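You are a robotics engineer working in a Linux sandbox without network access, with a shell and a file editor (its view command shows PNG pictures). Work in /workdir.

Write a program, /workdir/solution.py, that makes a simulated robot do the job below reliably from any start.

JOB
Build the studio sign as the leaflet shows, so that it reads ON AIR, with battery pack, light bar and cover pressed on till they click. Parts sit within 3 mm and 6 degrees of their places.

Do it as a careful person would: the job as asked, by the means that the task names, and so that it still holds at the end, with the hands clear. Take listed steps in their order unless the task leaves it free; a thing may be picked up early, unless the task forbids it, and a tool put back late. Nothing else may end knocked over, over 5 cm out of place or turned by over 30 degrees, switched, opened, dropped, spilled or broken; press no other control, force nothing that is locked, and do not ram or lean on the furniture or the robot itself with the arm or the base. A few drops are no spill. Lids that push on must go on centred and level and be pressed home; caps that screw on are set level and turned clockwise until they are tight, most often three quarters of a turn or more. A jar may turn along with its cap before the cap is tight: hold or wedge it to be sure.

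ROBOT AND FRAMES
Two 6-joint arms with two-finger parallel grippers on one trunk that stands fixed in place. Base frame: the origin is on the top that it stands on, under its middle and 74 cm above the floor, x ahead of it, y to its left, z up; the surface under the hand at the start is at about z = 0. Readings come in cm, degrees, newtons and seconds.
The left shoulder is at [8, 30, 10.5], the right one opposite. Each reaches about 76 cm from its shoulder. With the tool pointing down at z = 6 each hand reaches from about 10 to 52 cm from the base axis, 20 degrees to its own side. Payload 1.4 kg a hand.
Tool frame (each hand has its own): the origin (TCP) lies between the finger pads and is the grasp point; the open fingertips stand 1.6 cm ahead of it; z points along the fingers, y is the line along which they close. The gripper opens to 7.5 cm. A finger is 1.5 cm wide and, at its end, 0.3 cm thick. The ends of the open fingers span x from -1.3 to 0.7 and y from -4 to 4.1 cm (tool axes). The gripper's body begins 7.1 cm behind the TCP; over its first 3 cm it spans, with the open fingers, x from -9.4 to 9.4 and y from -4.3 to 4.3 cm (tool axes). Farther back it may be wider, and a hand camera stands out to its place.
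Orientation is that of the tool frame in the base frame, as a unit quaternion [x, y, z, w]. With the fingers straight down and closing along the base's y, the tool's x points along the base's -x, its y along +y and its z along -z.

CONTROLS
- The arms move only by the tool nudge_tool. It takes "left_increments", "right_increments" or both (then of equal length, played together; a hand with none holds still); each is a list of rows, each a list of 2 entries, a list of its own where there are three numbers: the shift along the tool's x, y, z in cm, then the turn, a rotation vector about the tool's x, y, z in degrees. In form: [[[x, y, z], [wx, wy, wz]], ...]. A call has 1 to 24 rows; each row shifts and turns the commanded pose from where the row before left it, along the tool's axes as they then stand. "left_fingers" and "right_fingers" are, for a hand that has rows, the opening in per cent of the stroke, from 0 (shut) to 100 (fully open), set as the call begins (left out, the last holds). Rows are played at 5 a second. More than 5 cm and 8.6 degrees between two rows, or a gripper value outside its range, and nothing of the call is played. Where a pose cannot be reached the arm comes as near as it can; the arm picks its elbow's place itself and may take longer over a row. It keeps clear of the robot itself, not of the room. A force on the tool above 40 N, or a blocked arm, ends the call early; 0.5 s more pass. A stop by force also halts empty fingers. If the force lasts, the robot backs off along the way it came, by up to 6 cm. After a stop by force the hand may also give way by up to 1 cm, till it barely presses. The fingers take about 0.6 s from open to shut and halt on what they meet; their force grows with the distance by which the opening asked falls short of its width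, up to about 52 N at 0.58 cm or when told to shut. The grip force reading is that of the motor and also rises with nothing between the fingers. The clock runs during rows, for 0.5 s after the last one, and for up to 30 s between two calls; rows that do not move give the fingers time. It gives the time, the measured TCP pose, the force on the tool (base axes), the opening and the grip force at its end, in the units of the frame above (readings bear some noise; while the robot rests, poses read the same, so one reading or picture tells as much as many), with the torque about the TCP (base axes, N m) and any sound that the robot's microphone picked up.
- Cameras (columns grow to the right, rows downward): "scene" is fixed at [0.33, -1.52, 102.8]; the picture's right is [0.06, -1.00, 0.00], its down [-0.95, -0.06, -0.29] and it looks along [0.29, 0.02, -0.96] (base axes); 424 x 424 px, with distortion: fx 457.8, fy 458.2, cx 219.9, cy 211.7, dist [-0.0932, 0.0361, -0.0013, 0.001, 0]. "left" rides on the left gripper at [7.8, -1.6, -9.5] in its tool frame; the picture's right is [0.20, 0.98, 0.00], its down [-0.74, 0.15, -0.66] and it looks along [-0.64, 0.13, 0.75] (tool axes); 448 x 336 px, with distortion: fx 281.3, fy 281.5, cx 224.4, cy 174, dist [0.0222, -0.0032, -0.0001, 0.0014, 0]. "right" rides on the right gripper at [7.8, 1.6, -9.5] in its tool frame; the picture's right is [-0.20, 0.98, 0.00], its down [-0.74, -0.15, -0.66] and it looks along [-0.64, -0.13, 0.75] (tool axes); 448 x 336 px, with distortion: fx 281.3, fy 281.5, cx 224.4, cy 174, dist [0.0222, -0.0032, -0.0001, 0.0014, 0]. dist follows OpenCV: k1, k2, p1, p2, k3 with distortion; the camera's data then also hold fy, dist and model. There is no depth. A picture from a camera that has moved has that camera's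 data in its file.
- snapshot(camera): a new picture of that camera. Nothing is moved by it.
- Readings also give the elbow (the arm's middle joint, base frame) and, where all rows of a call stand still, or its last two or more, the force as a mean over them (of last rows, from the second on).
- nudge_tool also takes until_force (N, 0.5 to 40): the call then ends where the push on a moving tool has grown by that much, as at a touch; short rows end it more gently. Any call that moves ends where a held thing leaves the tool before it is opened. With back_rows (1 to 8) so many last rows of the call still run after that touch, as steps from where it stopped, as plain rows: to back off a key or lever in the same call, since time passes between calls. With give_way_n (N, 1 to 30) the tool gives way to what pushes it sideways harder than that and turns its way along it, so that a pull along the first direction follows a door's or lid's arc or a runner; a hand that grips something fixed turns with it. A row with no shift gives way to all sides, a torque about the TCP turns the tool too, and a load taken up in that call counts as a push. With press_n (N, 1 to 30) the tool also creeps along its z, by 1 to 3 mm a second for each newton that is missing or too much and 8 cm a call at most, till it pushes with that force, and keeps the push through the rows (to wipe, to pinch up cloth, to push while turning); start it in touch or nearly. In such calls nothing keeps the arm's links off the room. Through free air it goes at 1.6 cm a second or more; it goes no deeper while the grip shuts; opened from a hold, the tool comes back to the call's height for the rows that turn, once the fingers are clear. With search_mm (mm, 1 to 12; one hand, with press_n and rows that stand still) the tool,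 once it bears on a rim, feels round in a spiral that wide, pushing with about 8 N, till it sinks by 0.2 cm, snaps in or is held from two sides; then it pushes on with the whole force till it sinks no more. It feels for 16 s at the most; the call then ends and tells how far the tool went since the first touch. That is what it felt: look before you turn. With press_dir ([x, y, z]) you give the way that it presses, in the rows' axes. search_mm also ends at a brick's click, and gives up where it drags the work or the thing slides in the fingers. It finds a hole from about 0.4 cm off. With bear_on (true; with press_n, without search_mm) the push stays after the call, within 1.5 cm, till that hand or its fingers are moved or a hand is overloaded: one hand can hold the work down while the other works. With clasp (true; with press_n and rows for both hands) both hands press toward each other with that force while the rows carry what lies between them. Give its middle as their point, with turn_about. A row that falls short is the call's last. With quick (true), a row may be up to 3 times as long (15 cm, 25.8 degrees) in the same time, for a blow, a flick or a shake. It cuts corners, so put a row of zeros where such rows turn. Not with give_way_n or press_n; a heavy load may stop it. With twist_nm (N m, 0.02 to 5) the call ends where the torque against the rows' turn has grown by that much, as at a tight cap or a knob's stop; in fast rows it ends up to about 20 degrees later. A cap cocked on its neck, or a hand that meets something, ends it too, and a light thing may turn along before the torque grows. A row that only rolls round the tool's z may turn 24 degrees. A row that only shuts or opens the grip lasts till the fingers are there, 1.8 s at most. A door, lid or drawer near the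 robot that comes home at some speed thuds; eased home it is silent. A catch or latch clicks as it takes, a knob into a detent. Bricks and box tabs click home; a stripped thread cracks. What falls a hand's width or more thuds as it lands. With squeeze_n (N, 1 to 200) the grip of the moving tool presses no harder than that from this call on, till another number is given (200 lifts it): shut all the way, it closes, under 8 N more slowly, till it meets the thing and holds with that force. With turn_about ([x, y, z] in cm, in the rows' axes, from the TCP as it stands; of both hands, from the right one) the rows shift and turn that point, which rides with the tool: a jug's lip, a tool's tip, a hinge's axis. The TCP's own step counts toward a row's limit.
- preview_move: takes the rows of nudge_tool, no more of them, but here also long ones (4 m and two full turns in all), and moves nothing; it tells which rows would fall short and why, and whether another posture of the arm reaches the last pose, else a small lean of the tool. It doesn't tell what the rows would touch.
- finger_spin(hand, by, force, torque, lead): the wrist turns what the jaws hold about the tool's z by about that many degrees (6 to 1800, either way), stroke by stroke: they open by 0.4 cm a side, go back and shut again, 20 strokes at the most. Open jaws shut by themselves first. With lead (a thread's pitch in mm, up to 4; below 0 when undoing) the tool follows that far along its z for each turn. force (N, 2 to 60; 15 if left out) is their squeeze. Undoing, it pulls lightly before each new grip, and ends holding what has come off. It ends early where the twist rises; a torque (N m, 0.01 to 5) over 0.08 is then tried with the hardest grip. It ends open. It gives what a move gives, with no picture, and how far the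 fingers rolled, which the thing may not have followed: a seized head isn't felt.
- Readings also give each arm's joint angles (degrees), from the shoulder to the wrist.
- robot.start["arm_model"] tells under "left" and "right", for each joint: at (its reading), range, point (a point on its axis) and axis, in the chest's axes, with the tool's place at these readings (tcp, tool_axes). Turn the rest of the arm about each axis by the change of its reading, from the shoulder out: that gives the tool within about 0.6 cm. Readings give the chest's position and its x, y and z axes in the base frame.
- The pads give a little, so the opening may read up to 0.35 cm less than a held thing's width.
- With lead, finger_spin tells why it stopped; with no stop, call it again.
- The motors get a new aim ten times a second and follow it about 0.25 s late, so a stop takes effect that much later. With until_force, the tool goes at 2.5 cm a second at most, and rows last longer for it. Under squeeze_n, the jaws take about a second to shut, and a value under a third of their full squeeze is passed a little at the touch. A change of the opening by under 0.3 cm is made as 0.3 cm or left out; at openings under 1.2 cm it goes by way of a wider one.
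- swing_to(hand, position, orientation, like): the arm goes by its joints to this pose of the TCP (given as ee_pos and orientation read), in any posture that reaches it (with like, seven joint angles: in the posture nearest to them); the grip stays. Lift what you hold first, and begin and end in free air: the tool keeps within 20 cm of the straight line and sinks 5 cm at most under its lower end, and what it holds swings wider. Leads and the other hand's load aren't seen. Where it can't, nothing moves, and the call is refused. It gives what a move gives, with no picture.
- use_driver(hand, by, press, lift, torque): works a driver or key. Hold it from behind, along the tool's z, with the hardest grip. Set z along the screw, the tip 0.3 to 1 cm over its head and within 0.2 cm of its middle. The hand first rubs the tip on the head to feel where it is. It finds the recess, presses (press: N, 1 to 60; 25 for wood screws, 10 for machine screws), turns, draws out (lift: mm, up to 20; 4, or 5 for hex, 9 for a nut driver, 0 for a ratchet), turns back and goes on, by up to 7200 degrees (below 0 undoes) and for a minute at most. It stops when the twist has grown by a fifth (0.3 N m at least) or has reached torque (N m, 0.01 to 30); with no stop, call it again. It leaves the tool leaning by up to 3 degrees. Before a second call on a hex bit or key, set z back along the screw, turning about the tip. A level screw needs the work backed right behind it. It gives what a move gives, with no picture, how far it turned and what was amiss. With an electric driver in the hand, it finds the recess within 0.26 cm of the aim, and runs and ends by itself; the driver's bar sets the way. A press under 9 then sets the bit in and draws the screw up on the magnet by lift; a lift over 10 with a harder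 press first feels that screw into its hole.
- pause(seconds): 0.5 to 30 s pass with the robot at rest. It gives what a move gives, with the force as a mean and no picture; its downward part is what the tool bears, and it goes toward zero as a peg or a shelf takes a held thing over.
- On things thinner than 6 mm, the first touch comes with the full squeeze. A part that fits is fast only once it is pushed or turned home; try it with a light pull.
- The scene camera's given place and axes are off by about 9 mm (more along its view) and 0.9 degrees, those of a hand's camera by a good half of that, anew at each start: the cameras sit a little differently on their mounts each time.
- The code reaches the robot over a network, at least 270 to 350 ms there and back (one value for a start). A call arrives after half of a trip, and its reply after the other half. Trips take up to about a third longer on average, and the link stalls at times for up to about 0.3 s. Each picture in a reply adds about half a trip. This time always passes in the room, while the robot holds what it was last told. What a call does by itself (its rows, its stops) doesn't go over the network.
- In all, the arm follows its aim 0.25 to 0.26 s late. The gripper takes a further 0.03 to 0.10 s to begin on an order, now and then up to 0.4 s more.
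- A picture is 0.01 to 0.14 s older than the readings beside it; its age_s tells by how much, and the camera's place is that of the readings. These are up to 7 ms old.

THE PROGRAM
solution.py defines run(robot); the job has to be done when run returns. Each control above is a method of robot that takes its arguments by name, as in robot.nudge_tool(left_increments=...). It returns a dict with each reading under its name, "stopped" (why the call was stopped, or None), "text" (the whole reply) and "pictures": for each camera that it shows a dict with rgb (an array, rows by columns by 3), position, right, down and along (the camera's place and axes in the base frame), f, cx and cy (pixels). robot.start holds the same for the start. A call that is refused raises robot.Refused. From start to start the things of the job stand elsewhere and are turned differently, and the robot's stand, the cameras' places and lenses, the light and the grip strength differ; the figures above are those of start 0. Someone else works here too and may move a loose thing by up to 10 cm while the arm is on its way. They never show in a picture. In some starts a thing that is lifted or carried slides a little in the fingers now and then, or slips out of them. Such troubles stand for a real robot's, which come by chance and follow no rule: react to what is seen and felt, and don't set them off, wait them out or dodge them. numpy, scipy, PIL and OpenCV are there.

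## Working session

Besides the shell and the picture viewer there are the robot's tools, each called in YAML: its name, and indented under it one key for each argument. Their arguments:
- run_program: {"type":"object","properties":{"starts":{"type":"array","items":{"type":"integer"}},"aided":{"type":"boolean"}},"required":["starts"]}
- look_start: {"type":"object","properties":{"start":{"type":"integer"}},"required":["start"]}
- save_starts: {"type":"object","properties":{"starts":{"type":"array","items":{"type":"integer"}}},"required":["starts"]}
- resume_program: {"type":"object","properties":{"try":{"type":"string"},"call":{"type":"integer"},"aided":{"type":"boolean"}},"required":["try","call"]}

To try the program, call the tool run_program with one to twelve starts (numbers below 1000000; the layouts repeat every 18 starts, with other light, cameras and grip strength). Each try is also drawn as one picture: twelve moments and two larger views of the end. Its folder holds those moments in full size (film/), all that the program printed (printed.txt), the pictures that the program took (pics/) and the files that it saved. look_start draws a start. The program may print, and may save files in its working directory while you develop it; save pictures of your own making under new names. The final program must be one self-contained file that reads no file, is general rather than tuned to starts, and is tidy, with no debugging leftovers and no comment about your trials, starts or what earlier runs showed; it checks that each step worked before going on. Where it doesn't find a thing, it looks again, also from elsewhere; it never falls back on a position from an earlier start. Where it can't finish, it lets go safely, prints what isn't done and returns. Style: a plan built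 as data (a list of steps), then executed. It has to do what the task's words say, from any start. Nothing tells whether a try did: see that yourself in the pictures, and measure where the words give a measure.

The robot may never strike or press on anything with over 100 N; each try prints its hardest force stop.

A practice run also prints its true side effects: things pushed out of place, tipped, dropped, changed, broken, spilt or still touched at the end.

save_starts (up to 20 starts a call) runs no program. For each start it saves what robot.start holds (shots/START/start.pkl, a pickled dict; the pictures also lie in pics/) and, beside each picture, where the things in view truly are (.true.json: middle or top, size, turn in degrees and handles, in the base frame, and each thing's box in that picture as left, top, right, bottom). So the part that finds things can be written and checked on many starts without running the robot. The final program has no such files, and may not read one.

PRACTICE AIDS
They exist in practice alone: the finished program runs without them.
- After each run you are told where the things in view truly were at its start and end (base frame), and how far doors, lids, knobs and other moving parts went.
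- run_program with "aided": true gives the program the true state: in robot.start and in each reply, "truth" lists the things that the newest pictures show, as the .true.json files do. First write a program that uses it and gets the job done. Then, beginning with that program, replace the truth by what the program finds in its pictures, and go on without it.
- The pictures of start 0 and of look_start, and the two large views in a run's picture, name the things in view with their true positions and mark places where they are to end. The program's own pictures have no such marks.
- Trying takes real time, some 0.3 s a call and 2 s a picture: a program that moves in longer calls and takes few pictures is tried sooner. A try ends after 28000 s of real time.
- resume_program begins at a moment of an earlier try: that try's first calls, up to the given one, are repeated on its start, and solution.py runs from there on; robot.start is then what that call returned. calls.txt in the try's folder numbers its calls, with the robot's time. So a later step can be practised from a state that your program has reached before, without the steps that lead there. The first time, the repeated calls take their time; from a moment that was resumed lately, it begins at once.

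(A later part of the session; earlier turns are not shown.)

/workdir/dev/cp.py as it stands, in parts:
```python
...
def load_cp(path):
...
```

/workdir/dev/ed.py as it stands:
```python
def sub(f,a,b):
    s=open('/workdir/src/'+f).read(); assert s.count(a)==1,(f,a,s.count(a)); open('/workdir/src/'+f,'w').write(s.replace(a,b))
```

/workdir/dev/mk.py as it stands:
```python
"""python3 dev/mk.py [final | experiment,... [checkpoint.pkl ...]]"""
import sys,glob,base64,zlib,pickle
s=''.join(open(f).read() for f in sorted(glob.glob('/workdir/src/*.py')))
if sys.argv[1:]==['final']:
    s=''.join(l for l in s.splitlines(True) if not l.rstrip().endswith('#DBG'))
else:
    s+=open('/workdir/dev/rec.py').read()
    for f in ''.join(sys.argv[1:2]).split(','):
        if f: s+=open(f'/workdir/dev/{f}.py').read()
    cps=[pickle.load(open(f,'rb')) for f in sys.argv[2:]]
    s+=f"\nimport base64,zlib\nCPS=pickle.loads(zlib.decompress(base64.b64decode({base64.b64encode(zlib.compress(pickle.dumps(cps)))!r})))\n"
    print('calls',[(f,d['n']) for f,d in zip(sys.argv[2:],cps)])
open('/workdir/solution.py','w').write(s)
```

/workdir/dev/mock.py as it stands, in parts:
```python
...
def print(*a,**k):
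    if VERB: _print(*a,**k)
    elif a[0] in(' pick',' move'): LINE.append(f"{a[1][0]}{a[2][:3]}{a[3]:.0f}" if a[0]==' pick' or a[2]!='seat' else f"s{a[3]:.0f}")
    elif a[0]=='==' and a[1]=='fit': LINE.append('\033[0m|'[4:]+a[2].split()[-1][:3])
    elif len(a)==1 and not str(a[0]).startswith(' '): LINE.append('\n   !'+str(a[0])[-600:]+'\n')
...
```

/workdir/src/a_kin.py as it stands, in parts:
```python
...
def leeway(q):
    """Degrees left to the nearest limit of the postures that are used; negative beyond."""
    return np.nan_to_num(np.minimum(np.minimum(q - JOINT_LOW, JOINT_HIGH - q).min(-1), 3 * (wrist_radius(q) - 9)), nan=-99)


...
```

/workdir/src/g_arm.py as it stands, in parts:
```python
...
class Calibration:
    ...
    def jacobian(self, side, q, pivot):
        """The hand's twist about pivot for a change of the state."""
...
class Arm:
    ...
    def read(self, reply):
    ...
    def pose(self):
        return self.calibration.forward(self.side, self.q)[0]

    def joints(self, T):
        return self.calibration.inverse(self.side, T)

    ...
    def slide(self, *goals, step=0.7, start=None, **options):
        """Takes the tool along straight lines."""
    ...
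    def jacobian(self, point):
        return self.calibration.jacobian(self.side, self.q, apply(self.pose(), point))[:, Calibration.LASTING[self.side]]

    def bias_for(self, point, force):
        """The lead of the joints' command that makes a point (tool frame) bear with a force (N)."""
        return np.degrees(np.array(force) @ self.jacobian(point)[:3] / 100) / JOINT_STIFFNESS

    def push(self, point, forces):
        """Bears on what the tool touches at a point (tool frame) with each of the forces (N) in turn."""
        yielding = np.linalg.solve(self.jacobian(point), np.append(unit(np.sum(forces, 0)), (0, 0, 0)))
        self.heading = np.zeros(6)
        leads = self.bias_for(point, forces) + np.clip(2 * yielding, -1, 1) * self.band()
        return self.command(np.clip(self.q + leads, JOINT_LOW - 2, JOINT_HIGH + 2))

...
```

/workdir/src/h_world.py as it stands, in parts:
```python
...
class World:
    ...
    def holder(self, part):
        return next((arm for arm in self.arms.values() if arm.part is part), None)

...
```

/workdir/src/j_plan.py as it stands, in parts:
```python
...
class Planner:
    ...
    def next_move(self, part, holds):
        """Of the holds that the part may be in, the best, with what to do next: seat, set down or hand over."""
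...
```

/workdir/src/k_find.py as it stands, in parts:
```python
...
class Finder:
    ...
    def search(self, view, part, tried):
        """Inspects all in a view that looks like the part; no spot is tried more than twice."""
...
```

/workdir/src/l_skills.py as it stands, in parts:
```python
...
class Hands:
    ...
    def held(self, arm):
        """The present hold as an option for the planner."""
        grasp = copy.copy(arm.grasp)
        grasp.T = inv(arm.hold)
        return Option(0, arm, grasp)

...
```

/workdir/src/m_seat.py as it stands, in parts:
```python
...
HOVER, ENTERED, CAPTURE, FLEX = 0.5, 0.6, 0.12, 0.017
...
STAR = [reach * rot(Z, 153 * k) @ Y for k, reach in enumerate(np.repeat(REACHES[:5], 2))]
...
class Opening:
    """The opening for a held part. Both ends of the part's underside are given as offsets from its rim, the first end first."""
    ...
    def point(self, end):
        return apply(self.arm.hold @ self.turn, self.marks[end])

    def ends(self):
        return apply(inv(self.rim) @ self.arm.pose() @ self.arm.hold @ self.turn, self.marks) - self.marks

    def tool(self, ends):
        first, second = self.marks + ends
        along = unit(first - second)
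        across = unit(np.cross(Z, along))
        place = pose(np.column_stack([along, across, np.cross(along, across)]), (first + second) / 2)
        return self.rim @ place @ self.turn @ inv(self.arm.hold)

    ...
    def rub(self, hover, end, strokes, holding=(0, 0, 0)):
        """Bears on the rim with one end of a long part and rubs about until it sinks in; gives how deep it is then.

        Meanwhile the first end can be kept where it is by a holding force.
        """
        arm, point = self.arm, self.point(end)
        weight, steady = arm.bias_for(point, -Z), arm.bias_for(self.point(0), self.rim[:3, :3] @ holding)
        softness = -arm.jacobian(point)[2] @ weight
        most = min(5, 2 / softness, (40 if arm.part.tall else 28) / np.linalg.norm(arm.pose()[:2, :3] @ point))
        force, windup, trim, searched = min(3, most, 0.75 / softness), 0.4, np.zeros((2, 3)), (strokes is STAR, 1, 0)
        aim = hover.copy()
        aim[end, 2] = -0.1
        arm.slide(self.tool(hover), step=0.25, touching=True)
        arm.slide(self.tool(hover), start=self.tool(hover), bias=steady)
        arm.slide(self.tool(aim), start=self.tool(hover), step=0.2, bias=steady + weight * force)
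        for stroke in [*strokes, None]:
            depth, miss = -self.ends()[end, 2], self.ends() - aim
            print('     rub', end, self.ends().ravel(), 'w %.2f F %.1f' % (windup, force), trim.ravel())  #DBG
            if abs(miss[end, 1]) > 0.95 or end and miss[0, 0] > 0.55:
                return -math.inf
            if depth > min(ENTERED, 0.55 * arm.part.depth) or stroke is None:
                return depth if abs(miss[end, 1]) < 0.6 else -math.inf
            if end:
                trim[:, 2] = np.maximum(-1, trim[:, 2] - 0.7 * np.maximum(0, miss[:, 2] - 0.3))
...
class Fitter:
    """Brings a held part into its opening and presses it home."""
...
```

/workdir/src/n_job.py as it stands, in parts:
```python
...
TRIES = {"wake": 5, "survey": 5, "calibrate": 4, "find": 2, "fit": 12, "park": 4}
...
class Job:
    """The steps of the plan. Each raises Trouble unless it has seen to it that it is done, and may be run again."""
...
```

```bash
cd /workdir && cat > dev/mv.py <<'E'
import sys,numpy as np
np.set_printoptions(precision=2,suppress=True,linewidth=220,floatmode='fixed',sign=' ')
run,a,b=sys.argv[1],int(sys.argv[2]),int(sys.argv[3])
for l in open(f'/workdir/runs/{run}/moves.txt'):
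    r=eval(l)
    if a<=r[0]<=b:
        n,s,k,t,q0,goal,q,h0,h,l0,l1,F,T=r;q0,goal,q=map(np.array,(q0,goal,q))
        print(n,s[0],k,t,'ask',goal-q0,'miss',q-goal,'h',''.join('-0+'[int(x)+1] for x in h0),''.join('-0+'[int(x)+1] for x in h),'lead',np.array(l1),'F',np.array(F))
E
python3 dev/mv.py 031_start114 115 128; echo; python3 dev/mv.py 031_start119 96 108;echo; python3 dev/mv.py 031_start115 111 121
```

```text
115 l 10 0 ask [ 2.41 -5.80 -5.17 11.17  1.93  1.45] miss [ 0.12 -0.40  0.29 -1.50  0.15 -0.45] h +-+-+- +--+++ lead [ 0.54 -0.60 -1.05  0.81  0.90  0.73] F [ 1.10 -0.20 -3.80]
117 r 33 0 ask [-17.26   7.22  12.31  16.90  55.06 120.80] miss [ 0.32 -0.12  0.25 -0.08 -0.71 -0.18] h -+++-+ +++-++ lead [ 0.54  0.89  1.05 -0.81  0.90  0.73] F [ 1.10 -1.10  2.00]
119 r 3 0 ask [ 1.15  0.91  1.60 -1.48  3.25  2.32] miss [ 0.05 -0.10  0.02  0.01 -0.25  0.16] h +++-++ +++-++ lead [ 0.54  0.89  1.05 -0.81  0.90  0.73] F [ 1.30 -1.20  1.60]
121 r 2 1 ask [-0.13  0.33  0.61 -0.88  0.17 -0.43] miss [-0.07  0.25 -0.33  0.29  0.02 -0.10] h +++-++ -++-+- lead [-0.46  0.64  1.38 -1.10  0.88 -0.63] F [-1.20  1.20  2.30]
122 r 1 0 ask [ 0.07 -0.24  0.33 -0.29 -0.02  0.11] miss [-0.07  0.24 -0.24  0.21  0.02  0.18] h -++-+- +-+--+ lead [ 0.61 -1.14  1.29 -1.02 -0.92  0.55] F [ 4.30  0.80  1.00]
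123 r 3 0 ask [ 1.25  0.83  0.25 -0.16  1.38  1.25] miss [-0.31 -0.13  0.32  0.56  0.01 -0.03] h +-+--+ ++++++ lead [ 0.84  1.59  1.29  0.48  1.67  0.74] F [-0.30 -2.70  5.10]
124 r 4 0 ask [ 0.91  0.94 -0.79 -0.31  0.31  1.18] miss [-0.21  0.14 -0.07  0.97  0.59 -0.71] h ++++++ ++--++ lead [ 0.75  1.43 -0.31 -1.50  1.25  1.42] F [-4.90 -5.00  1.80]
125 r 5 0 ask [ 0.37  1.31 -1.11 -0.42 -0.43  2.62] miss [-0.24  0.10  0.17  1.68  0.43 -1.13] h ++--++ ++---+ lead [ 0.77  1.61 -0.42 -2.15 -0.20  1.83] F [-5.10 -5.40  2.30]
126 r 4 1 ask [ 0.40 -2.03  2.84 -4.02 -1.30 -1.00] miss [-0.10 -0.08 -0.53  1.36  1.08  0.02] h ++---+ +-+--- lead [ 0.64 -0.84  1.58 -2.17 -1.98 -0.75] F [ 5.40  1.80  4.20]
127 r 1 0 ask [ 0.11  0.09  0.51 -1.36 -1.07 -0.01] miss [-0.06 -0.09 -0.51  1.36  1.00  0.01] h +-+--- +++--- lead [ 0.77  1.20  1.68 -2.88 -2.69 -0.73] F [ 0.00 -1.40  8.20]
128 r 3 0 ask [-1.51 -0.93  1.98 -3.32 -2.85 -1.92] miss [ 0.09 -0.36 -0.86  1.72  0.93 -0.09] h +++--- --+--- lead [-0.46 -0.07  2.25 -4.28 -4.22 -0.66] F [ 3.50  2.40  8.90]

96 l 11 0 ask [-6.80 -0.76 -6.53 14.38 -3.61 -9.13] miss [-0.30  0.03  0.20 -0.71 -0.93  0.17] h --++-+ -+-+-- lead [-0.54  1.10 -1.05  0.81 -0.90 -0.73] F [-6.20 -1.20 -6.40]
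97 r 14 0 ask [-16.50   7.11  15.66  10.52  17.06  11.14] miss [-0.08  0.13  0.42 -0.09 -0.57  0.29] h +++-++ -+++-- lead [-0.54  0.82  1.05  0.81 -0.90 -0.73] F [-0.10  1.90  1.30]
99 r 3 0 ask [-2.25 -1.19  4.17 -4.74 -1.08 -2.85] miss [-0.14 -0.20 -0.21  0.01  0.06  0.01] h -+++-- --+--- lead [-0.54 -0.80  1.05 -0.81 -0.90 -0.73] F [ 4.70  2.20  1.60]
101 r 3 1 ask [ 0.25  0.62  0.96 -0.83  0.51  0.19] miss [-0.18 -0.19 -0.00  0.01  0.19 -0.19] h --+--- +++-++ lead [ 0.71  0.99  1.05 -0.82  0.71  0.92] F [ 1.00 -1.40  2.20]
102 r 1 0 ask [ 0.18  0.20 -0.01 -0.01 -0.19  0.19] miss [-0.10 -0.15  0.05 -0.01  0.09 -0.09] h +++-++ +++--+ lead [ 0.64  0.95  1.00 -0.80 -0.99  0.82] F [ 0.20 -1.70  1.50]
103 r 3 0 ask [-1.34  0.10  0.96 -1.46 -1.76 -1.43] miss [ 0.21 -0.10 -0.30  1.03 -0.55  0.13] h +++--+ --+--- lead [-0.74 -0.27  1.87 -1.93 -1.41 -0.86] F [ 3.90  2.20  3.20]
104 r 4 0 ask [-0.64  0.98 -0.46 -1.65  0.58 -2.47] miss [-0.07  0.27  0.14  1.17 -0.58  0.17] h --+--- -+--+- lead [-0.46  1.05 -0.57 -2.09  0.19 -0.90] F [-4.70  1.20  0.10]
105 r 5 0 ask [-0.46 -2.18  1.97 -0.74 -0.32  3.23] miss [ 0.04  0.56  0.32 -1.56 -1.07 -0.84] h -+--+- --+--+ lead [-0.57 -0.77  1.46  0.62 -1.32  1.57] F [ 6.20  0.70  1.10]
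106 r 3 1 ask [ 0.08  0.34  0.15 -0.10  2.20 -1.06] miss [ 0.22  0.24 -0.07 -0.17 -0.09  0.25] h --+--+ +++-+- lead [ 0.31  0.56  1.12 -0.64  0.99 -0.98] F [-1.30 -0.70  0.90]
107 r 1 0 ask [-0.22 -0.23  0.06  0.17  0.08 -0.25] miss [ 0.19 -0.01  0.19 -0.20  0.00  0.16] h +++-+- --+++- lead [-0.88 -0.60  1.10  1.09  1.66 -0.89] F [ 4.90  3.40  0.40]
108 r 3 0 ask [ 1.77  0.54 -0.04  0.20  2.23  1.90] miss [ 0.08 -0.54  0.05  0.05  0.04  0.11] h --+++- ++++++ lead [ 0.29  1.85  1.62  1.02  3.37  0.60] F [-1.80  0.90  7.40]

111 r 17 0 ask [ -8.02   0.56 -13.53  21.06  -3.36 -10.88] miss [-0.08 -0.56  0.34 -0.04 -0.53 -0.21] h -+++-+ -+-+-- lead [-0.54  1.39 -1.05  0.81 -0.90 -0.73] F [-9.00 -2.80 -5.80]
113 r 25 0 ask [-109.35  -49.19   45.04   -1.46   50.55  -35.04] miss [ 0.97  0.40  0.36 -0.74  0.58  0.44] h -+-+-- --+-+- lead [-0.54 -0.72  1.05 -0.81  0.90 -0.73] F [ 2.00 -3.50  3.80]
115 l 29 0 ask [  14.68   31.93   -3.34  -24.09  -19.15 -122.04] miss [ 0.14 -0.61  0.07  0.24  0.53 -0.06] h -++--- ++++-- lead [ 0.54  1.27  1.05  0.81 -0.90 -0.73] F [-0.50  1.00  0.70]
117 l 4 0 ask [ 0.08 -0.67  5.33 -7.27 -2.91  1.30] miss [ 0.04  0.43 -0.45  0.55  0.21 -0.09] h ++++-- +-+--+ lead [ 0.54 -1.27  1.05 -0.81 -0.90  0.73] F [ 4.80 -5.40  0.00]
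119 l 2 1 ask [-0.04 -0.19  1.27 -1.23  0.12 -0.08] miss [-0.13  0.12 -0.05 -0.02 -0.12  0.00] h +-+--+ --+-+- lead [-0.40 -1.39  1.10 -0.79  1.02 -0.73] F [ 4.20 -6.10  1.50]
120 l 1 0 ask [ 0.12 -0.11  0.05  0.02  0.12 -0.02] miss [-0.11 -0.12  0.23 -0.13 -0.12 -0.07] h --+-+- +-+++- lead [ 0.65 -1.15  0.82  0.94  1.02 -0.66] F [ 5.10 -4.60 -0.40]
121 l 3 0 ask [-0.41 -0.81  2.56 -3.08 -1.05  0.08] miss [-0.01  0.09 -0.25  1.60 -0.05  0.22] h +-+++- --+--+ lead [-0.52 -0.62  1.86 -1.98 -0.91  0.51] F [ 4.30 -4.70  2.90]
```

```bash
cd /workdir && for d in runs/029_* runs/030_* runs/031_*; do echo "#### $d"; awk '/== fit red panel/{p=1} /== fit cover/{p=0} p' $d/log.txt | grep -E "rub 0|entered|move .* seat|in insert" | cut -c6-120 | sed 's/ \[0. 0. 0. 0. 0. 0.\]//; s/ \[[-0-9. ]*\]$//' | head -14; done
```

```text
#### runs/029_start13
 move right seat 2.7 [ 0.5   0.   -0.87] 779.8
     rub 0 [-0.11 -0.1  -0.67  0.01 -0.19  1.68] w 0.40 F 3.0
  entered True 814.7 truth[ 0.02 -0.3   7.25] y90 t2
#### runs/029_start16
#### runs/029_start17
 move right seat 2.2 [ 0.5   0.   -0.87] 752.3
     rub 0 [-0.17 -0.11  0.05 -0.01  0.05  2.72] w 0.40 F 3.0
     rub 0 [-0.25 -0.01 -0.02 -0.09 -0.39  2.66] w 0.53 F 3.6
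     rub 0 [-0.38 -0.24 -0.09 -0.18  0.43  2.89] w 0.56 F 4.1
     rub 0 [-0.35  0.2  -0.47 -0.16 -0.57  2.39] w 0.64 F 4.1
     rub 0 [-0.47 -0.11 -1.05 -0.23  0.39  2.25] w 0.78 F 4.1
  entered True 803.1 truth[ 0.02 -0.1   7.45] y90 t1
 move right seat 2.2 [ 0.5   0.   -0.87] 877.7
     rub 0 [-0.26 -0.03 -0.53 -0.12 -0.18  2.03] w 0.40 F 3.0
     rub 0 [-0.28  0.15 -0.88 -0.06 -0.5   2.2 ] w 0.45 F 3.6
  entered True 912.4 truth[ 0.02 -0.2   7.45] y90 t2
#### runs/029_start3
 move right seat 4.8 [ 0.26  0.   -0.97] 842.2
     rub 0 [-0.47 -0.17 -0.01 -0.32 -0.2   2.64] w 0.40 F 3.0
     rub 0 [-0.5  -0.11 -0.02 -0.32 -0.58  2.79] w 0.58 F 3.6
     rub 0 [-0.54 -0.25 -0.04 -0.34  0.24  2.92] w 0.61 F 3.9
     rub 0 [-0.46 -0.05 -0.06 -0.24 -0.95  2.95] w 0.81 F 3.9
     rub 0 [-0.58 -0.22 -0.06 -0.36  0.39  3.02] w 0.90 F 3.9
     rub 0 [-0.35  0.31 -0.79 -0.14 -1.03  1.98] w 0.97 F 3.9
  entered True 893.9 truth[ 0.12 -0.1   6.85] y90 t1
#### runs/029_start4
#### runs/029_start5
 move right seat 2.9 [ 0.5   0.   -0.87] 993.0
     rub 0 [-0.12 -0.13 -0.52  0.   -0.24  1.79] w 0.40 F 3.0
     rub 0 [-0.33 -0.06 -1.12 -0.13 -0.55  1.84] w 0.55 F 3.6
  entered True 1035.6 truth[ 0.12 -0.2   7.45] y90 t2
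#### runs/030_start16
 move right seat 2.6 [ 0.5   0.   -0.87] 1780.2
     rub 0 [-0.26 -0.19 -0.14 -0.11 -0.06  2.43] w 0.40 F 3.0
     rub 0 [-0.3  -0.12 -0.17 -0.12 -0.5   2.65] w 0.59 F 3.6
     rub 0 [-0.4  -0.24 -0.18 -0.17  0.34  2.94] w 0.62 F 4.1
     rub 0 [-0.35 -0.06 -0.19 -0.12 -0.79  2.95] w 0.82 F 4.1
     rub 0 [-0.43 -0.21 -0.21 -0.2   0.39  3.02] w 0.92 F 4.1
     rub 0 [-0.19  0.22 -1.    0.04 -1.21  1.86] w 1.03 F 4.1
  entered True 1826.3 truth[ 0.12 -0.2   7.35] y90 t2
#### runs/031_start108
 move right seat 5.7 [ 0.26  0.   -0.97] 797.5
     rub 0 [-0.3  -0.22 -0.01 -0.16 -0.15  2.51] w 0.40 F 3.0
     rub 0 [-0.33 -0.14 -0.05 -0.17 -0.56  2.67] w 0.59 F 3.6
     rub 0 [-0.43 -0.28 -0.07 -0.25  0.19  2.73] w 0.60 F 4.0
     rub 0 [-0.36  0.2  -0.58 -0.17 -0.64  2.22] w 0.68 F 4.0
     rub 0 [-0.84 -0.06 -1.23 -0.56  0.35  2.29] w 0.84 F 4.0
  entered True 834.5 truth[ 0.02 -0.2   7.55] y90 t1
#### runs/031_start109
#### runs/031_start110
#### runs/031_start114
 move left seat 6.3 [ 0.87  0.   -0.5 ] 909.4
     rub 0 [ 0.06  0.15 -0.8   0.14  0.17  1.17] w 0.40 F 1.3
  entered True 958.5 truth[0.02 0.3  7.65] y90 t2
#### runs/031_start115
 move right seat 5.5 [ 0.5   0.   -0.87] 710.1
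     rub 0 [-0.94  0.1  -0.41 -0.74  0.26  2.58] w 0.40 F 1.5
     rub 0 [-0.92  0.7  -1.27 -0.62  0.28  2.4 ] w 0.17 F 1.8
  entered False 735.0 truth[-0.48 -0.3   8.95] y91 t9
     rub 0 [-0.82  0.35 -0.66 -0.63  0.28  2.27] w 0.40 F 1.5
  entered False 752.0 truth[-0.78 -0.4   6.85] y89 t3
     rub 0 [-0.97  0.09 -0.8  -0.74  0.17  2.4 ] w 0.40 F 1.6
  entered False 773.0 truth[-0.68 -0.3   7.65] y88 t6
 move right seat 5.7 [ 0.5   0.   -0.87] 774.9
     rub 0 [-0.89  0.17 -0.8  -0.68  0.28  2.33] w 0.40 F 1.5
  entered False 809.4 truth[-0.78 -0.3   7.65] y88 t5
     rub 0 [-0.93  0.24 -0.58 -0.74  0.31  2.4 ] w 0.40 F 1.4
     rub 0 [-0.69  1.   -1.23 -0.39  0.4   2.37] w 0.03 F 1.7
  entered False 822.1 truth[-0.68 -0.1   8.95] y91 t9
#### runs/031_start116
 move right seat 11.3 [-0.5   0.   -0.87] 844.6
  in insert: the right arm was stopped: out of reach
  in insert: the right arm was stopped: out of reach
 move right seat 9.9 [-0.5   0.   -0.87] 875.5
  in insert: the right arm was stopped: out of reach
 move right seat 10.4 [-0.5   0.   -0.87] 903.5
  in insert: the right arm was stopped: out of reach
 move right seat 10.5 [-0.5   0.   -0.87] 934.4
  in insert: the right arm was stopped: out of reach
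 move right seat 10.3 [-0.5   0.   -0.87] 965.4
  in insert: the right arm was stopped: out of reach
  in insert: the right arm was stopped: out of reach
 move right seat 9.9 [-0.5   0.   -0.87] 994.8
  in insert: the right arm was stopped: out of reach
#### runs/031_start117
#### runs/031_start118
 move right seat 2.7 [ 0.5   0.   -0.87] 745.5
     rub 0 [-0.29 -0.14 -0.62 -0.16 -0.21  1.73] w 0.40 F 3.0
  entered True 776.9 truth[ 0.02 -0.2   7.25] y90 t1
#### runs/031_start119
 move right seat 9.7 [-0.5   0.   -0.87] 863.5
     rub 0 [-0.92  0.26 -0.96 -0.7   0.22  2.2 ] w 0.40 F 3.0
  entered False 899.6 truth[-0.58 -0.3   7.75] y88 t5
     rub 0 [-0.64 -0.04  0.04 -0.48  0.11  2.72] w 0.40 F 3.0
     rub 0 [-0.3   0.3  -0.41 -0.13 -0.29  2.27] w 0.38 F 3.6
     rub 0 [-1.07  0.16 -1.65 -0.7   0.74  2.38] w 0.61 F 4.3
  entered True 924.4 truth[0.12 0.2  7.25] y90 t2
#### runs/031_start120
#### runs/031_start122
 move right seat 2.4 [ 0.5   0.   -0.87] 802.4
     rub 0 [-0.22 -0.11 -0.42 -0.08 -0.16  2.04] w 0.40 F 3.0
     rub 0 [-0.4  -0.09 -0.94 -0.19 -0.47  2.13] w 0.57 F 3.6
  entered True 842.3 truth[ 0.12 -0.2   7.45] y90 t3
#### runs/031_start123
 move right seat 2.2 [-0.5   0.   -0.87] 718.9
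     rub 0 [-0.16 -0.18  0.03 -0.03 -0.13  2.44] w 0.40 F 3.0
     rub 0 [-0.19 -0.12  0.01 -0.05 -0.48  2.46] w 0.58 F 3.6
     rub 0 [-0.3  -0.28 -0.01 -0.15  0.21  2.57] w 0.60 F 4.2
     rub 0 [-0.16  0.1  -0.43 -0.   -0.83  2.05] w 0.72 F 4.2
     rub 0 [-0.36 -0.19 -0.85 -0.16  0.22  2.11] w 0.82 F 4.2
  entered True 770.5 truth[ 0.12 -0.2   7.15] y90 t1
```

```bash
cd /workdir && cat dev/cp.py; cat > /tmp/soft.py <<'E'
exec(open('/workdir/dev/cp.py').read())
import glob,re
for name in ('red panel','light bar','cover'):
  for d in sorted(glob.glob('/workdir/runs/031_*')):
    calls=[]
    cur=None
    for l in open(d+'/log.txt'):
        m=re.search(r'== fit (.*) call',l)
        if m: cur=m.group(1)
        m=re.search(r'seat at call (\d+)',l)
        if m and cur==name: calls.append(int(m.group(1)))
    for c in calls[:1]:
        job=load_cp(f'{d}/cp_{c:04d}.pkl');w=job.world;part=w.parts[name];arm=w.holder(part)
        mv=job.planner.next_move(part,[job.hands.held(arm)])
        if mv.move!='seat': continue
        seat=mv.seat
        in_slot = part.long and not part.on_pins
        first = np.outer((HOVER, HOVER + part.long + 0.9 * part.tall), Z) - in_slot * (0.35 - 0.2 * part.tall) * X
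        out=''
        for end in (1,-1):
            o=Opening(arm,seat,end);arm.q=arm.joints(o.tool(first));p=o.point(0)
            dsp=o.rim[:3,:3].T@(arm.jacobian(p)[:3]@arm.bias_for(p,-Z))
            out+=f' | key {min(6,leeway(arm.q))-np.linalg.norm(p)/10:.2f} lee {leeway(arm.q):.0f} d {dsp}'
        sys.stdout.write(f'{name} {d[-3:]} {arm.side} {arm.grasp.T[:3,3].round(1)} {arm.grasp.T[:3,2].round(2)}{out}\n')
E
export OMP_NUM_THREADS=1 OPENBLAS_NUM_THREADS=1; python3 /tmp/soft.py
```

```text
"""load a checkpoint: job=load_cp(path)"""
exec(open('/workdir/dev/common.py').read())
class R0:
    start=pickle.load(open('/workdir/shots/0/start.pkl','rb'))
def load_cp(path):
    d=pickle.load(open(path,'rb'));job=Job(R0());w=job.world
    w.calibration.__dict__.update(d['cal']);job.eyes.scene_pose=d['scene'];w.surroundings=list(NEIGHBOURS)+d['sur'][-1:];job.finder.blues=d['blues']
    for n,x in d['parts'].items(): p=w.parts[n];p.pose,p.last_pose,p.doubt,p.seated=x[:4]
    for s,x in d['arms'].items():
        a=w.arms[s];a.__dict__.update(x);a.part=w.parts.get(x['part'])
        if x['grasp']: a.grasp=Grasp.__new__(Grasp);a.grasp.__dict__.update(x['grasp'])
    return job,dTraceback (most recent call last):
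  File "/tmp/soft.py", line 13, in <module>
    job=load_cp(f'{d}/cp_{c:04d}.pkl');w=job.world;part=w.parts[name];arm=w.holder(part)
                                         ^^^^^^^^^
AttributeError: 'tuple' object has no attribute 'world'
```

```bash
cd /workdir && sed -i 's/job=load_cp(\(.*\).pkl.);/job,_=load_cp(\1.pkl'"'"');/' /tmp/soft.py && export OMP_NUM_THREADS=1 OPENBLAS_NUM_THREADS=1; python3 /tmp/soft.py
```

```text
red panel 108 right [-0.6  0.   7.9] [ 0.26  0.   -0.97] | key -1.24 lee 0 d [-0.4   0.11 -0.44] | key 4.67 lee 10 d [-0.16 -0.03 -0.16]
red panel 114 left [-4.5  0.   7.4] [ 0.87  0.   -0.5 ] | key 4.25 lee 37 d [-0.85 -0.18 -1.79] | key 4.99 lee 51 d [ 0.34  0.17 -0.6 ]
red panel 115 right [2.1 0.  7.8] [ 0.5   0.   -0.87] | key 4.79 lee 11 d [-0.44  0.16 -0.48] | key 4.45 lee 18 d [-0.07 -0.08 -0.15]
red panel 116 right [-5.1  0.   7.8] [-0.5   0.   -0.87] | key 0.80 lee 3 d [-0.22 -0.07 -0.2 ] | key 3.47 lee 4 d [-0.27  0.13 -0.26]
red panel 118 right [-0.9  0.   7.8] [ 0.5   0.   -0.87] | key 4.55 lee 14 d [-0.52  0.16 -0.56] | key 4.70 lee 20 d [-0.01 -0.11 -0.14]
red panel 119 right [-5.1  0.   7.8] [-0.5   0.   -0.87] | key 1.84 lee 4 d [-0.22 -0.07 -0.2 ] | key 4.97 lee 6 d [-0.27  0.13 -0.26]
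red panel 122 right [-0.9  0.   7.8] [ 0.5   0.   -0.87] | key 4.55 lee 13 d [-0.54  0.16 -0.56] | key 4.70 lee 18 d [ 0.01 -0.11 -0.12]
red panel 123 right [0.9 0.  7.8] [-0.5   0.   -0.87] | key 4.70 lee 22 d [ 0.02 -0.1  -0.11] | key 4.55 lee 16 d [-0.56  0.16 -0.57]
light bar 108 left [2.4 0.  3. ] [ 0.26  0.   -0.97] | key 5.19 lee 26 d [-0.33 -0.12 -0.46] | key 4.72 lee 33 d [-0.17  0.01 -0.25]
light bar 109 left [-2.4  0.   3. ] [-0.26  0.   -0.97] | key 4.71 lee 32 d [-0.17  0.01 -0.25] | key 5.18 lee 25 d [-0.33 -0.12 -0.46]
light bar 110 right [-2.4  0.   3. ] [-0.26  0.   -0.97] | key 4.71 lee 35 d [-0.17 -0.02 -0.22] | key 5.20 lee 30 d [-0.31  0.14 -0.38]
light bar 114 right [3.6 0.  3. ] [-0.26  0.   -0.97] | key 5.29 lee 7 d [-0.15  0.11 -0.19] | key 4.61 lee 10 d [-0.24 -0.06 -0.26]
light bar 115 left [3.9 0.  2.9] [-0.5   0.   -0.87] | key 5.33 lee 50 d [ 0.16  0.13 -0.26] | key 4.58 lee 43 d [-0.63 -0.19 -0.91]
light bar 116 right [3.6 0.  3. ] [-0.26  0.   -0.97] | key 5.29 lee 7 d [-0.16  0.11 -0.19] | key 4.62 lee 10 d [-0.24 -0.06 -0.25]
light bar 117 left [-2.4  0.   3. ] [-0.26  0.   -0.97] | key 4.72 lee 29 d [-0.17  0.02 -0.25] | key 5.20 lee 22 d [-0.32 -0.12 -0.47]
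light bar 118 right [2.4 0.  3. ] [ 0.26  0.   -0.97] | key 5.19 lee 34 d [-0.29  0.15 -0.33] | key 4.72 lee 38 d [-0.17 -0.03 -0.2 ]
light bar 119 right [-2.4  0.   3. ] [-0.26  0.   -0.97] | key 4.71 lee 18 d [-0.25  0.14 -0.28] | key 5.20 lee 22 d [-0.12 -0.1  -0.16]
light bar 122 right [2.4 0.  3. ] [ 0.26  0.   -0.97] | key 5.18 lee 33 d [-0.31  0.13 -0.31] | key 4.74 lee 36 d [-0.18 -0.02 -0.18]
light bar 123 left [3.9 0.  2.9] [-0.5   0.   -0.87] | key 5.31 lee 42 d [ 0.18  0.12 -0.24] | key 4.59 lee 47 d [-0.68 -0.17 -0.92]
cover 108 right [-0.6  0.   1.3] [ 0.26  0.   -0.97] | key 4.64 lee 18 d [-0.4   0.12 -0.56] | key 4.75 lee 22 d [-0.19  0.01 -0.2 ]
cover 114 right [-0.2  0.   1.2] [ 0.  0. -1.] | key 4.68 lee 7 d [-0.19  0.1  -0.25] | key 4.70 lee 8 d [-0.3  -0.   -0.35]
cover 115 right [-0.6  0.   1.3] [ 0.26  0.   -0.97] | key 4.63 lee 15 d [-0.37  0.13 -0.51] | key 4.76 lee 18 d [-0.19 -0.   -0.21]
cover 116 right [-0.2  0.   1.2] [ 0.  0. -1.] | key 4.68 lee 8 d [-0.2   0.1  -0.25] | key 4.71 lee 9 d [-0.3  -0.   -0.34]
cover 118 right [-0.6  0.   1.3] [ 0.26  0.   -0.97] | key 4.64 lee 19 d [-0.38  0.13 -0.51] | key 4.75 lee 22 d [-0.19 -0.   -0.2 ]
cover 119 right [-0.2  0.   1.2] [ 0.  0. -1.] | key 4.68 lee 10 d [-0.2   0.1  -0.25] | key 4.70 lee 11 d [-0.3  -0.   -0.34]
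cover 122 right [-0.6  0.   1.3] [ 0.26  0.   -0.97] | key 4.64 lee 18 d [-0.41  0.12 -0.51] | key 4.75 lee 21 d [-0.19  0.   -0.17]
cover 123 right [-0.6  0.   1.3] [ 0.26  0.   -0.97] | key 4.63 lee 21 d [-0.42  0.12 -0.51] | key 4.76 lee 24 d [-0.19  0.   -0.16]
```

```bash
cd /workdir && awk '/== fit light bar/{p=1} /== fit letter O/{p=0} p' runs/031_start119/log.txt | grep -v -E "inspect|glow" | cut -c6-150 | sed -n '8,50p'
```

```text
  hand-over 0.79 fit 0.52 [ 0.52 -0.05 -0.48 -0.83 -0.51 -0.34] truth[-0.53  0.12  0.42] y-53 t33
  closed 1.4 1.33 [-0.07 -0.02  0.17 -0.09 -0.62  0.04]
 move right seat 6.1 [-0.26  0.   -0.97] 231.0
  seat at call 96
  hold 0.76 fit 0.80 [ 0.42 -0.06 -0.69  0.46  0.77 -0.4 ] truth[ 0.04  0.06 -0.  ] y-90 t2
  hold 0.80 fit 0.81 [ 0.05  0.03 -0.09 -0.37  0.39  0.16] truth[ 0.03 -0.08 -0.08] y-90 t3
     rub 0 [-0.62 -0.32  0.02 -0.55 -0.32  1.78] w 0.40 F 3.0 [0. 0. 0. 0. 0. 0.]
     rub 0 [-0.36 -0.06 -0.29 -0.28 -0.57  1.47] w 0.55 F 3.6 [0.14 0.15 0.   0.14 0.   0.  ]
     rub 0 [-0.67 -0.23 -0.83 -0.54  0.15  1.44] w 0.59 F 4.2 [0.14 0.12 0.   0.14 0.   0.  ]
     rub 1 [ 0.08 -0.21 -0.63  0.09 -0.21  0.07] w 0.40 F 2.1 [0. 0. 0. 0. 0. 0.]
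     rub 1 [ 0.08 -0.22 -0.62  0.09 -0.03  0.03] w 0.43 F 2.1 [0.   0.   0.   0.   0.03 0.  ]
     rub 1 [ 0.14 -0.09 -0.62  0.15 -0.28  0.08] w 0.55 F 2.1 [ 0.   0.   0.   0.  -0.1  0. ]
     rub 1 [ 0.15 -0.25 -0.62  0.16 -0.03  0.02] w 0.63 F 2.1 [ 0.    0.    0.    0.   -0.03  0.  ]
     rub 1 [ 0.1  -0.1  -0.63  0.11 -0.3   0.07] w 0.79 F 2.1 [ 0.    0.    0.    0.   -0.19  0.  ]
     rub 1 [ 0.13 -0.26 -0.6   0.14 -0.02  0.02] w 0.91 F 2.1 [ 0.    0.    0.    0.   -0.07  0.  ]
     rub 1 [ 0.07 -0.08 -0.62  0.09 -0.39  0.09] w 1.08 F 2.1 [ 0.    0.    0.    0.   -0.24  0.  ]
     rub 1 [ 0.13 -0.32 -0.6   0.14  0.03 -0.  ] w 1.23 F 2.1 [ 0.    0.    0.    0.   -0.09  0.  ]
     rub 1 [ 0.06 -0.06 -0.59  0.08 -0.54  0.05] w 1.30 F 2.1 [ 0.    0.    0.    0.   -0.24  0.  ]
  entered False 273.8 truth[-0.09 -0.1   0.7 ] y-90 t3
  hold 0.78 0.74 fit 0.65 [ 0.05  0.06 -0.03 -0.01 -0.47  0.61] truth[ 0.04 -0.09 -0.16] y-89 t3
  hold 0.79 0.75 fit 0.66 [ 0.01  0.03 -0.02 -0.84 -0.09  0.06] truth[-0.04 -0.12 -0.15] y-90 t3
     rub 0 [-0.58 -0.09 -0.49 -0.5   0.02  1.39] w 0.40 F 3.0 [0. 0. 0. 0. 0. 0.]
     rub 0 [-0.77 -0.02 -0.93 -0.6  -0.17  1.61] w 0.54 F 3.6 [0.12 0.14 0.   0.12 0.   0.  ]
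     rub 1 [-0.03  0.06 -0.64 -0.01  0.02  0.18] w 0.40 F 2.1 [0. 0. 0. 0. 0. 0.]
     rub 1 [ 0.02 -0.04 -0.55  0.04  0.16  0.2 ] w 0.43 F 2.1 [0.   0.   0.   0.   0.03 0.  ]
     rub 1 [ 0.02 -0.01 -0.58  0.04 -0.09  0.21] w 0.55 F 2.1 [ 0.    0.    0.    0.   -0.08  0.  ]
     rub 1 [ 0.03 -0.1  -0.55  0.05  0.2   0.17] w 0.61 F 2.1 [ 0.    0.    0.    0.   -0.02 -0.01]
     rub 1 [ 0.06 -0.01 -0.57  0.07 -0.07  0.19] w 0.79 F 2.1 [ 0.    0.    0.    0.   -0.2  -0.01]
     rub 1 [ 0.07 -0.16 -0.52  0.09  0.24  0.16] w 0.88 F 2.1 [ 0.    0.    0.    0.   -0.1  -0.01]
     rub 1 [ 0.08 -0.   -0.56  0.1  -0.24  0.16] w 1.02 F 2.1 [ 0.    0.    0.    0.   -0.24 -0.01]
     rub 1 [ 0.11 -0.19 -0.5   0.13  0.26  0.11] w 1.16 F 2.1 [ 0.    0.    0.    0.   -0.11 -0.01]
     rub 1 [ 0.06  0.02 -0.53  0.08 -0.35  0.15] w 1.30 F 2.1 [ 0.    0.   -0.    0.   -0.24 -0.01]
  entered False 314.0 truth[ 0.02 -0.1   0.7 ] y-90 t2
  hold 0.79 0.73 fit 0.64 [-0.09 -0.06  0.21  0.91 -0.4  -0.04] truth[0.01 0.04 0.07] y-89 t2
  hold 0.79 0.75 fit 0.64 [ 0.11  0.05 -0.2  -0.48  0.38  0.11] truth[-0.   -0.1  -0.14] y-90 t4
     rub 0 [-0.64 -0.34 -0.05 -0.56 -0.28  1.73] w 0.40 F 3.0 [0. 0. 0. 0. 0. 0.]
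     rub 0 [-0.44 -0.02 -0.3  -0.35 -0.43  1.49] w 0.54 F 3.6 [0.14 0.14 0.   0.14 0.   0.  ]
     rub 0 [-0.68 -0.23 -0.84 -0.55  0.27  1.36] w 0.57 F 4.3 [0.19 0.1  0.   0.19 0.   0.  ]
     rub 1 [-0.25 -0.08 -0.7  -0.21  0.    0.45] w 0.40 F 2.1 [0. 0. 0. 0. 0. 0.]
     rub 1 [-0.2  -0.2  -0.62 -0.18  0.12  0.23] w 0.35 F 2.1 [ 0.    0.    0.    0.   -0.05 -0.17]
     rub 1 [-0.11 -0.07 -0.58 -0.09  0.    0.16] w 0.62 F 2.1 [ 0.    0.    0.    0.   -0.31 -0.2 ]
     rub 1 [ 0.03 -0.17 -0.53  0.04  0.16  0.04] w 0.60 F 2.1 [ 0.    0.    0.    0.   -0.33 -0.2 ]
     rub 1 [ 0.06 -0.02 -0.51  0.07 -0.13  0.07] w 0.85 F 2.1 [ 0.    0.    0.    0.   -0.58 -0.2 ]
```

```bash
cd /workdir && ls dev; head -20 dev/one.py 2>/dev/null; ls runs/031_start119 | head -40 | tr '\n' ' '
```

```text
a_kin_old.py
aid.py
an4.py
an5.py
an6.py
base0.py
common.py
cp.py
crop.py
ds.pkl
ds.py
e1.py
e10.py
e11.py
e12.py
e2.py
e3.py
e4.py
e5.py
e6.py
e7.py
e8.py
e9.py
ed.py
fingerfit.py
ft.py
grid.py
lay.py
letfit.py
mc.py
mk.py
mock.py
mockall.sh
mont.py
mv.py
off.py
plantest.py
plot.py
rec.py
rect.py
rect2.py
rect3.py
regtest.py
show.py
site.pkl
sitefit.py
st.py
sv.py
t1.py
t2.py
t3.py
t_site.py
calls.txt cp_0051.pkl cp_0061.pkl cp_0072.pkl cp_0096.pkl cp_0162.pkl cp_0177.pkl cp_0197.pkl cp_0223.pkl cp_0236.pkl cp_0247.pkl cp_0263.pkl cp_0278.pkl cp_0295.pkl cp_0322.pkl cp_0340.pkl cp_0351.pkl cp_0382.pkl cp_0392.pkl cp_0441.pkl cp_0452.pkl film film.png log.txt moves.txt pics printed.txt solution.py v000.pkl v001.pkl v002.pkl v003.pkl v004.pkl v005.pkl v006.pkl v007.pkl v008.pkl v009.pkl v010.pkl v011.pkl 
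```

```bash
cd /workdir && python3 - <<'E'
exec(open('/workdir/dev/ed.py').read())
sub('g_arm.py','''    def push(self, point, forces):''','''    def give(self, point):
        """The matrix that turns a force (N) at a point (tool frame) into how far the joints let it yield."""
        return self.jacobian(point)[:3] @ self.bias_for(point, np.eye(3)).T

    def push(self, point, forces):''')
sub('m_seat.py','''        weight, steady = arm.bias_for(point, -Z), arm.bias_for(self.point(0), self.rim[:3, :3] @ holding)
        softness = -arm.jacobian(point)[2] @ weight
        most = min(5, 2 / softness, (40 if arm.part.tall else 28) / np.linalg.norm(arm.pose()[:2, :3] @ point))
        force, windup, trim, searched = min(3, most, 0.75 / softness), 0.4, np.zeros((2, 3)), (strokes is STAR, 1, 0)
        aim = hover.copy()
        aim[end, 2] = -0.1
        arm.slide(self.tool(hover), step=0.25, touching=True)
        arm.slide(self.tool(hover), start=self.tool(hover), bias=steady)
        arm.slide(self.tool(aim), start=self.tool(hover), step=0.2, bias=steady + weight * force)
''','''        give = arm.give(point)
        against_drift = np.clip(np.linalg.solve(give[:2, :2], give[:2, 2]), -0.25, 0.25) * (not end)
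        weight, steady = arm.bias_for(point, [*against_drift, -1]), arm.bias_for(self.point(0), self.rim[:3, :3] @ holding)
        most = min(5, 2 / give[2, 2], (40 if arm.part.tall else 28) / np.linalg.norm(arm.pose()[:2, :3] @ point))
        force, windup, trim, searched = min(3, most, 0.75 / give[2, 2]), 0.4, np.zeros((2, 3)), (strokes is STAR, 1, 0)
        aim = hover - np.outer((not end, 1), Z) * (hover[end, 2] + 0.1)
        arm.slide(self.tool(hover), step=0.25, touching=True)
        print('     hover', self.ends().ravel())  #DBG
        arm.slide(self.tool(hover), start=self.tool(hover), bias=steady)
        arm.slide(self.tool(aim), start=self.tool(hover), step=0.2, bias=steady)
        print('     touch', self.ends().ravel())  #DBG
        arm.slide(self.tool(aim), start=self.tool(aim), bias=steady + weight * force)
''')
sub('m_seat.py','''        first = np.outer((HOVER, HOVER + part.long + 0.9 * part.tall), Z) - in_slot * (0.35 - 0.2 * part.tall) * X
        opening = max((Opening(arm, seat, end) for end in (1, -1)),
                      key=lambda o: min(6, leeway(arm.joints(o.tool(first)))) - np.linalg.norm(o.point(0)) / 10)
''','''        first = np.outer((HOVER, HOVER + 1.5 * part.long + 0.9 * part.tall), Z) - in_slot * (0.35 - 0.2 * part.tall) * X
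        opening = max((Opening(arm, seat, end) for end in (1, -1)),
                      key=lambda o: min(4, leeway(arm.joints(o.tool(first)))) - np.linalg.norm(o.point(0)) / 10
                      - 10 * part.tall * arm.give(o.point(0))[2, 2])
''')
E
cat > dev/rep.py <<'E'

ENTRIES=5;TRIES['fit']=1
def _no_press(self,arm,seat,watcher): return False
Fitter.press_home=_no_press
Fitter.lower=lambda *a:False
Job.give_up=lambda s:None
E
grep -h "seat at call" runs/031_start{114,115,116,119}/log.txt | tr '\n' ' '; for s in 115 116 119; do awk '/== fit red panel/{p=1} /== fit cover/{p=0} p' runs/031_start$s/log.txt | grep "seat at" | head -1; done
python3 dev/mk.py rep runs/031_start119/cp_0096.pkl runs/031_start114/cp_0115.pkl runs/031_start116/cp_0113.pkl
```

```text
v023   seat at call 71 v031   seat at call 115 v047   seat at call 209 v054   seat at call 234 v064   seat at call 290 v070   seat at call 315 v081   seat at call 362 v092   seat at call 408 v099   seat at call 447 v019   seat at call 64 v028   seat at call 111 v032   seat at call 147 v040   seat at call 180 v048   seat at call 220 v055   seat at call 244 v070   seat at call 306 v076   seat at call 333 v088   seat at call 375 v104   seat at call 432 v112   seat at call 470 v021   seat at call 68 v028   seat at call 113 v044   seat at call 206 v050   seat at call 228 v059   seat at call 273 v069   seat at call 316 v082   seat at call 369 v090   seat at call 396 v096   seat at call 413 v100   seat at call 425 v104   seat at call 439 v108   seat at call 453 v112   seat at call 466 v116   seat at call 478 v118   seat at call 487 v122   seat at call 499 v134   seat at call 554 v146   seat at call 611 v158   seat at call 661 v169   seat at call 709 v019   seat at call 61 v026   seat at call 96 v038   seat at call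 177 v045   seat at call 223 v051   seat at call 247 v059   seat at call 278 v069   seat at call 322 v078   seat at call 351 v085   seat at call 392 v099   seat at call 452 v076   seat at call 333
v090   seat at call 396
v085   seat at call 392
calls [('runs/031_start119/cp_0096.pkl', 96), ('runs/031_start114/cp_0115.pkl', 115), ('runs/031_start116/cp_0113.pkl', 113)]
```

resume_program:
  try: "031_start119"
  call: 96
  aided: true

```text
start 119: the program ran to its end; ended at 435 s after 117 calls; force stops 0; side effects: sign bar is still touched; picture: runs/035_start119/film.png
truly, at the start (base frame, cm): o-shaped letter middle [28.6, -6.1, 3.5], turned -147.0 degrees; n-shaped letter middle [49.8, 9.7, 3.5], turned 9.0 degrees; a-shaped letter middle [39.9, 2.3, 3.5], turned 45.0 degrees; i-shaped letter middle [49.7, 4.3, 3.5], turned -128.0 degrees; r-shaped letter middle [13.1, 5.4, 2.9], turned -36.0 degrees; red panel middle [35.5, -42.3, 4.9], turned 0.0 degrees; light bar middle [40.4, -27.9, 1.3], turned -101.0 degrees; battery pack middle [46.3, -24.7, 2.0], turned -81.0 degrees; sign cover middle [35.5, -53.5, 1.9], turned 0.0 degrees; headphone amp middle [48.0, 31.5, 3.7], turned -90.0 degrees; blue lead middle [33.4, 29.5, 0.3]; blue work board middle [35.5, -24.0, 1.3], turned -90.0 degrees; sign plinth middle [29.1, -24.0, 6.1], turned -90.0 degrees; field recorder middle [48.0, 18.5, 3.1], turned -90.0 degrees; purple lead middle [25.5, 29.5, 0.3]; blue plug middle [35.6, 44.5, 0.7], turned 0.0 degrees
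truly, at the end (base frame, cm): o-shaped letter middle [28.6, -6.1, 3.5], turned -147.0 degrees; n-shaped letter middle [49.8, 9.7, 3.5], turned 9.0 degrees; a-shaped letter middle [39.9, 2.3, 3.5], turned 46.0 degrees; i-shaped letter middle [49.7, 4.3, 3.5], turned -128.0 degrees; r-shaped letter middle [13.1, 5.4, 2.9], turned -36.0 degrees; red panel middle [35.5, -42.3, 4.9], turned 0.0 degrees; light bar middle [28.7, -24.0, 5.7], turned -89.0 degrees; battery pack middle [32.1, -24.1, 3.6], turned -90.0 degrees; sign cover middle [35.5, -53.5, 1.9], turned 0.0 degrees; sign plinth middle [29.2, -24.1, 6.1], turned -90.0 degrees; blue work board middle [35.5, -24.0, 1.3], turned -90.0 degrees; studio sign leaflet middle [61.0, -24.0, 13.3], turned -90.0 degrees; field recorder middle [48.0, 18.5, 3.1], turned -90.0 degrees; purple t-shirt middle [36.3, -71.2, 4.4], its own corners (two of the hem, then the upper outer ends) [[35.5, -61.8, 0.3], [38.1, -72.2, 0.2], [23.4, -63.1, 1.2], [42.2, -64.3, 0.1]], the middle of its top edge [33.1, -82.2, 0.5], 12% lying open; purple lead middle [25.5, 29.5, 0.3]
fit light bar: the light bar did not go into its place
Not done: fit light bar, fit letter O, fit letter N, fit letter R, fit letter I, fit letter A, fit red panel, fit cover, park left arm, park right arm
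```

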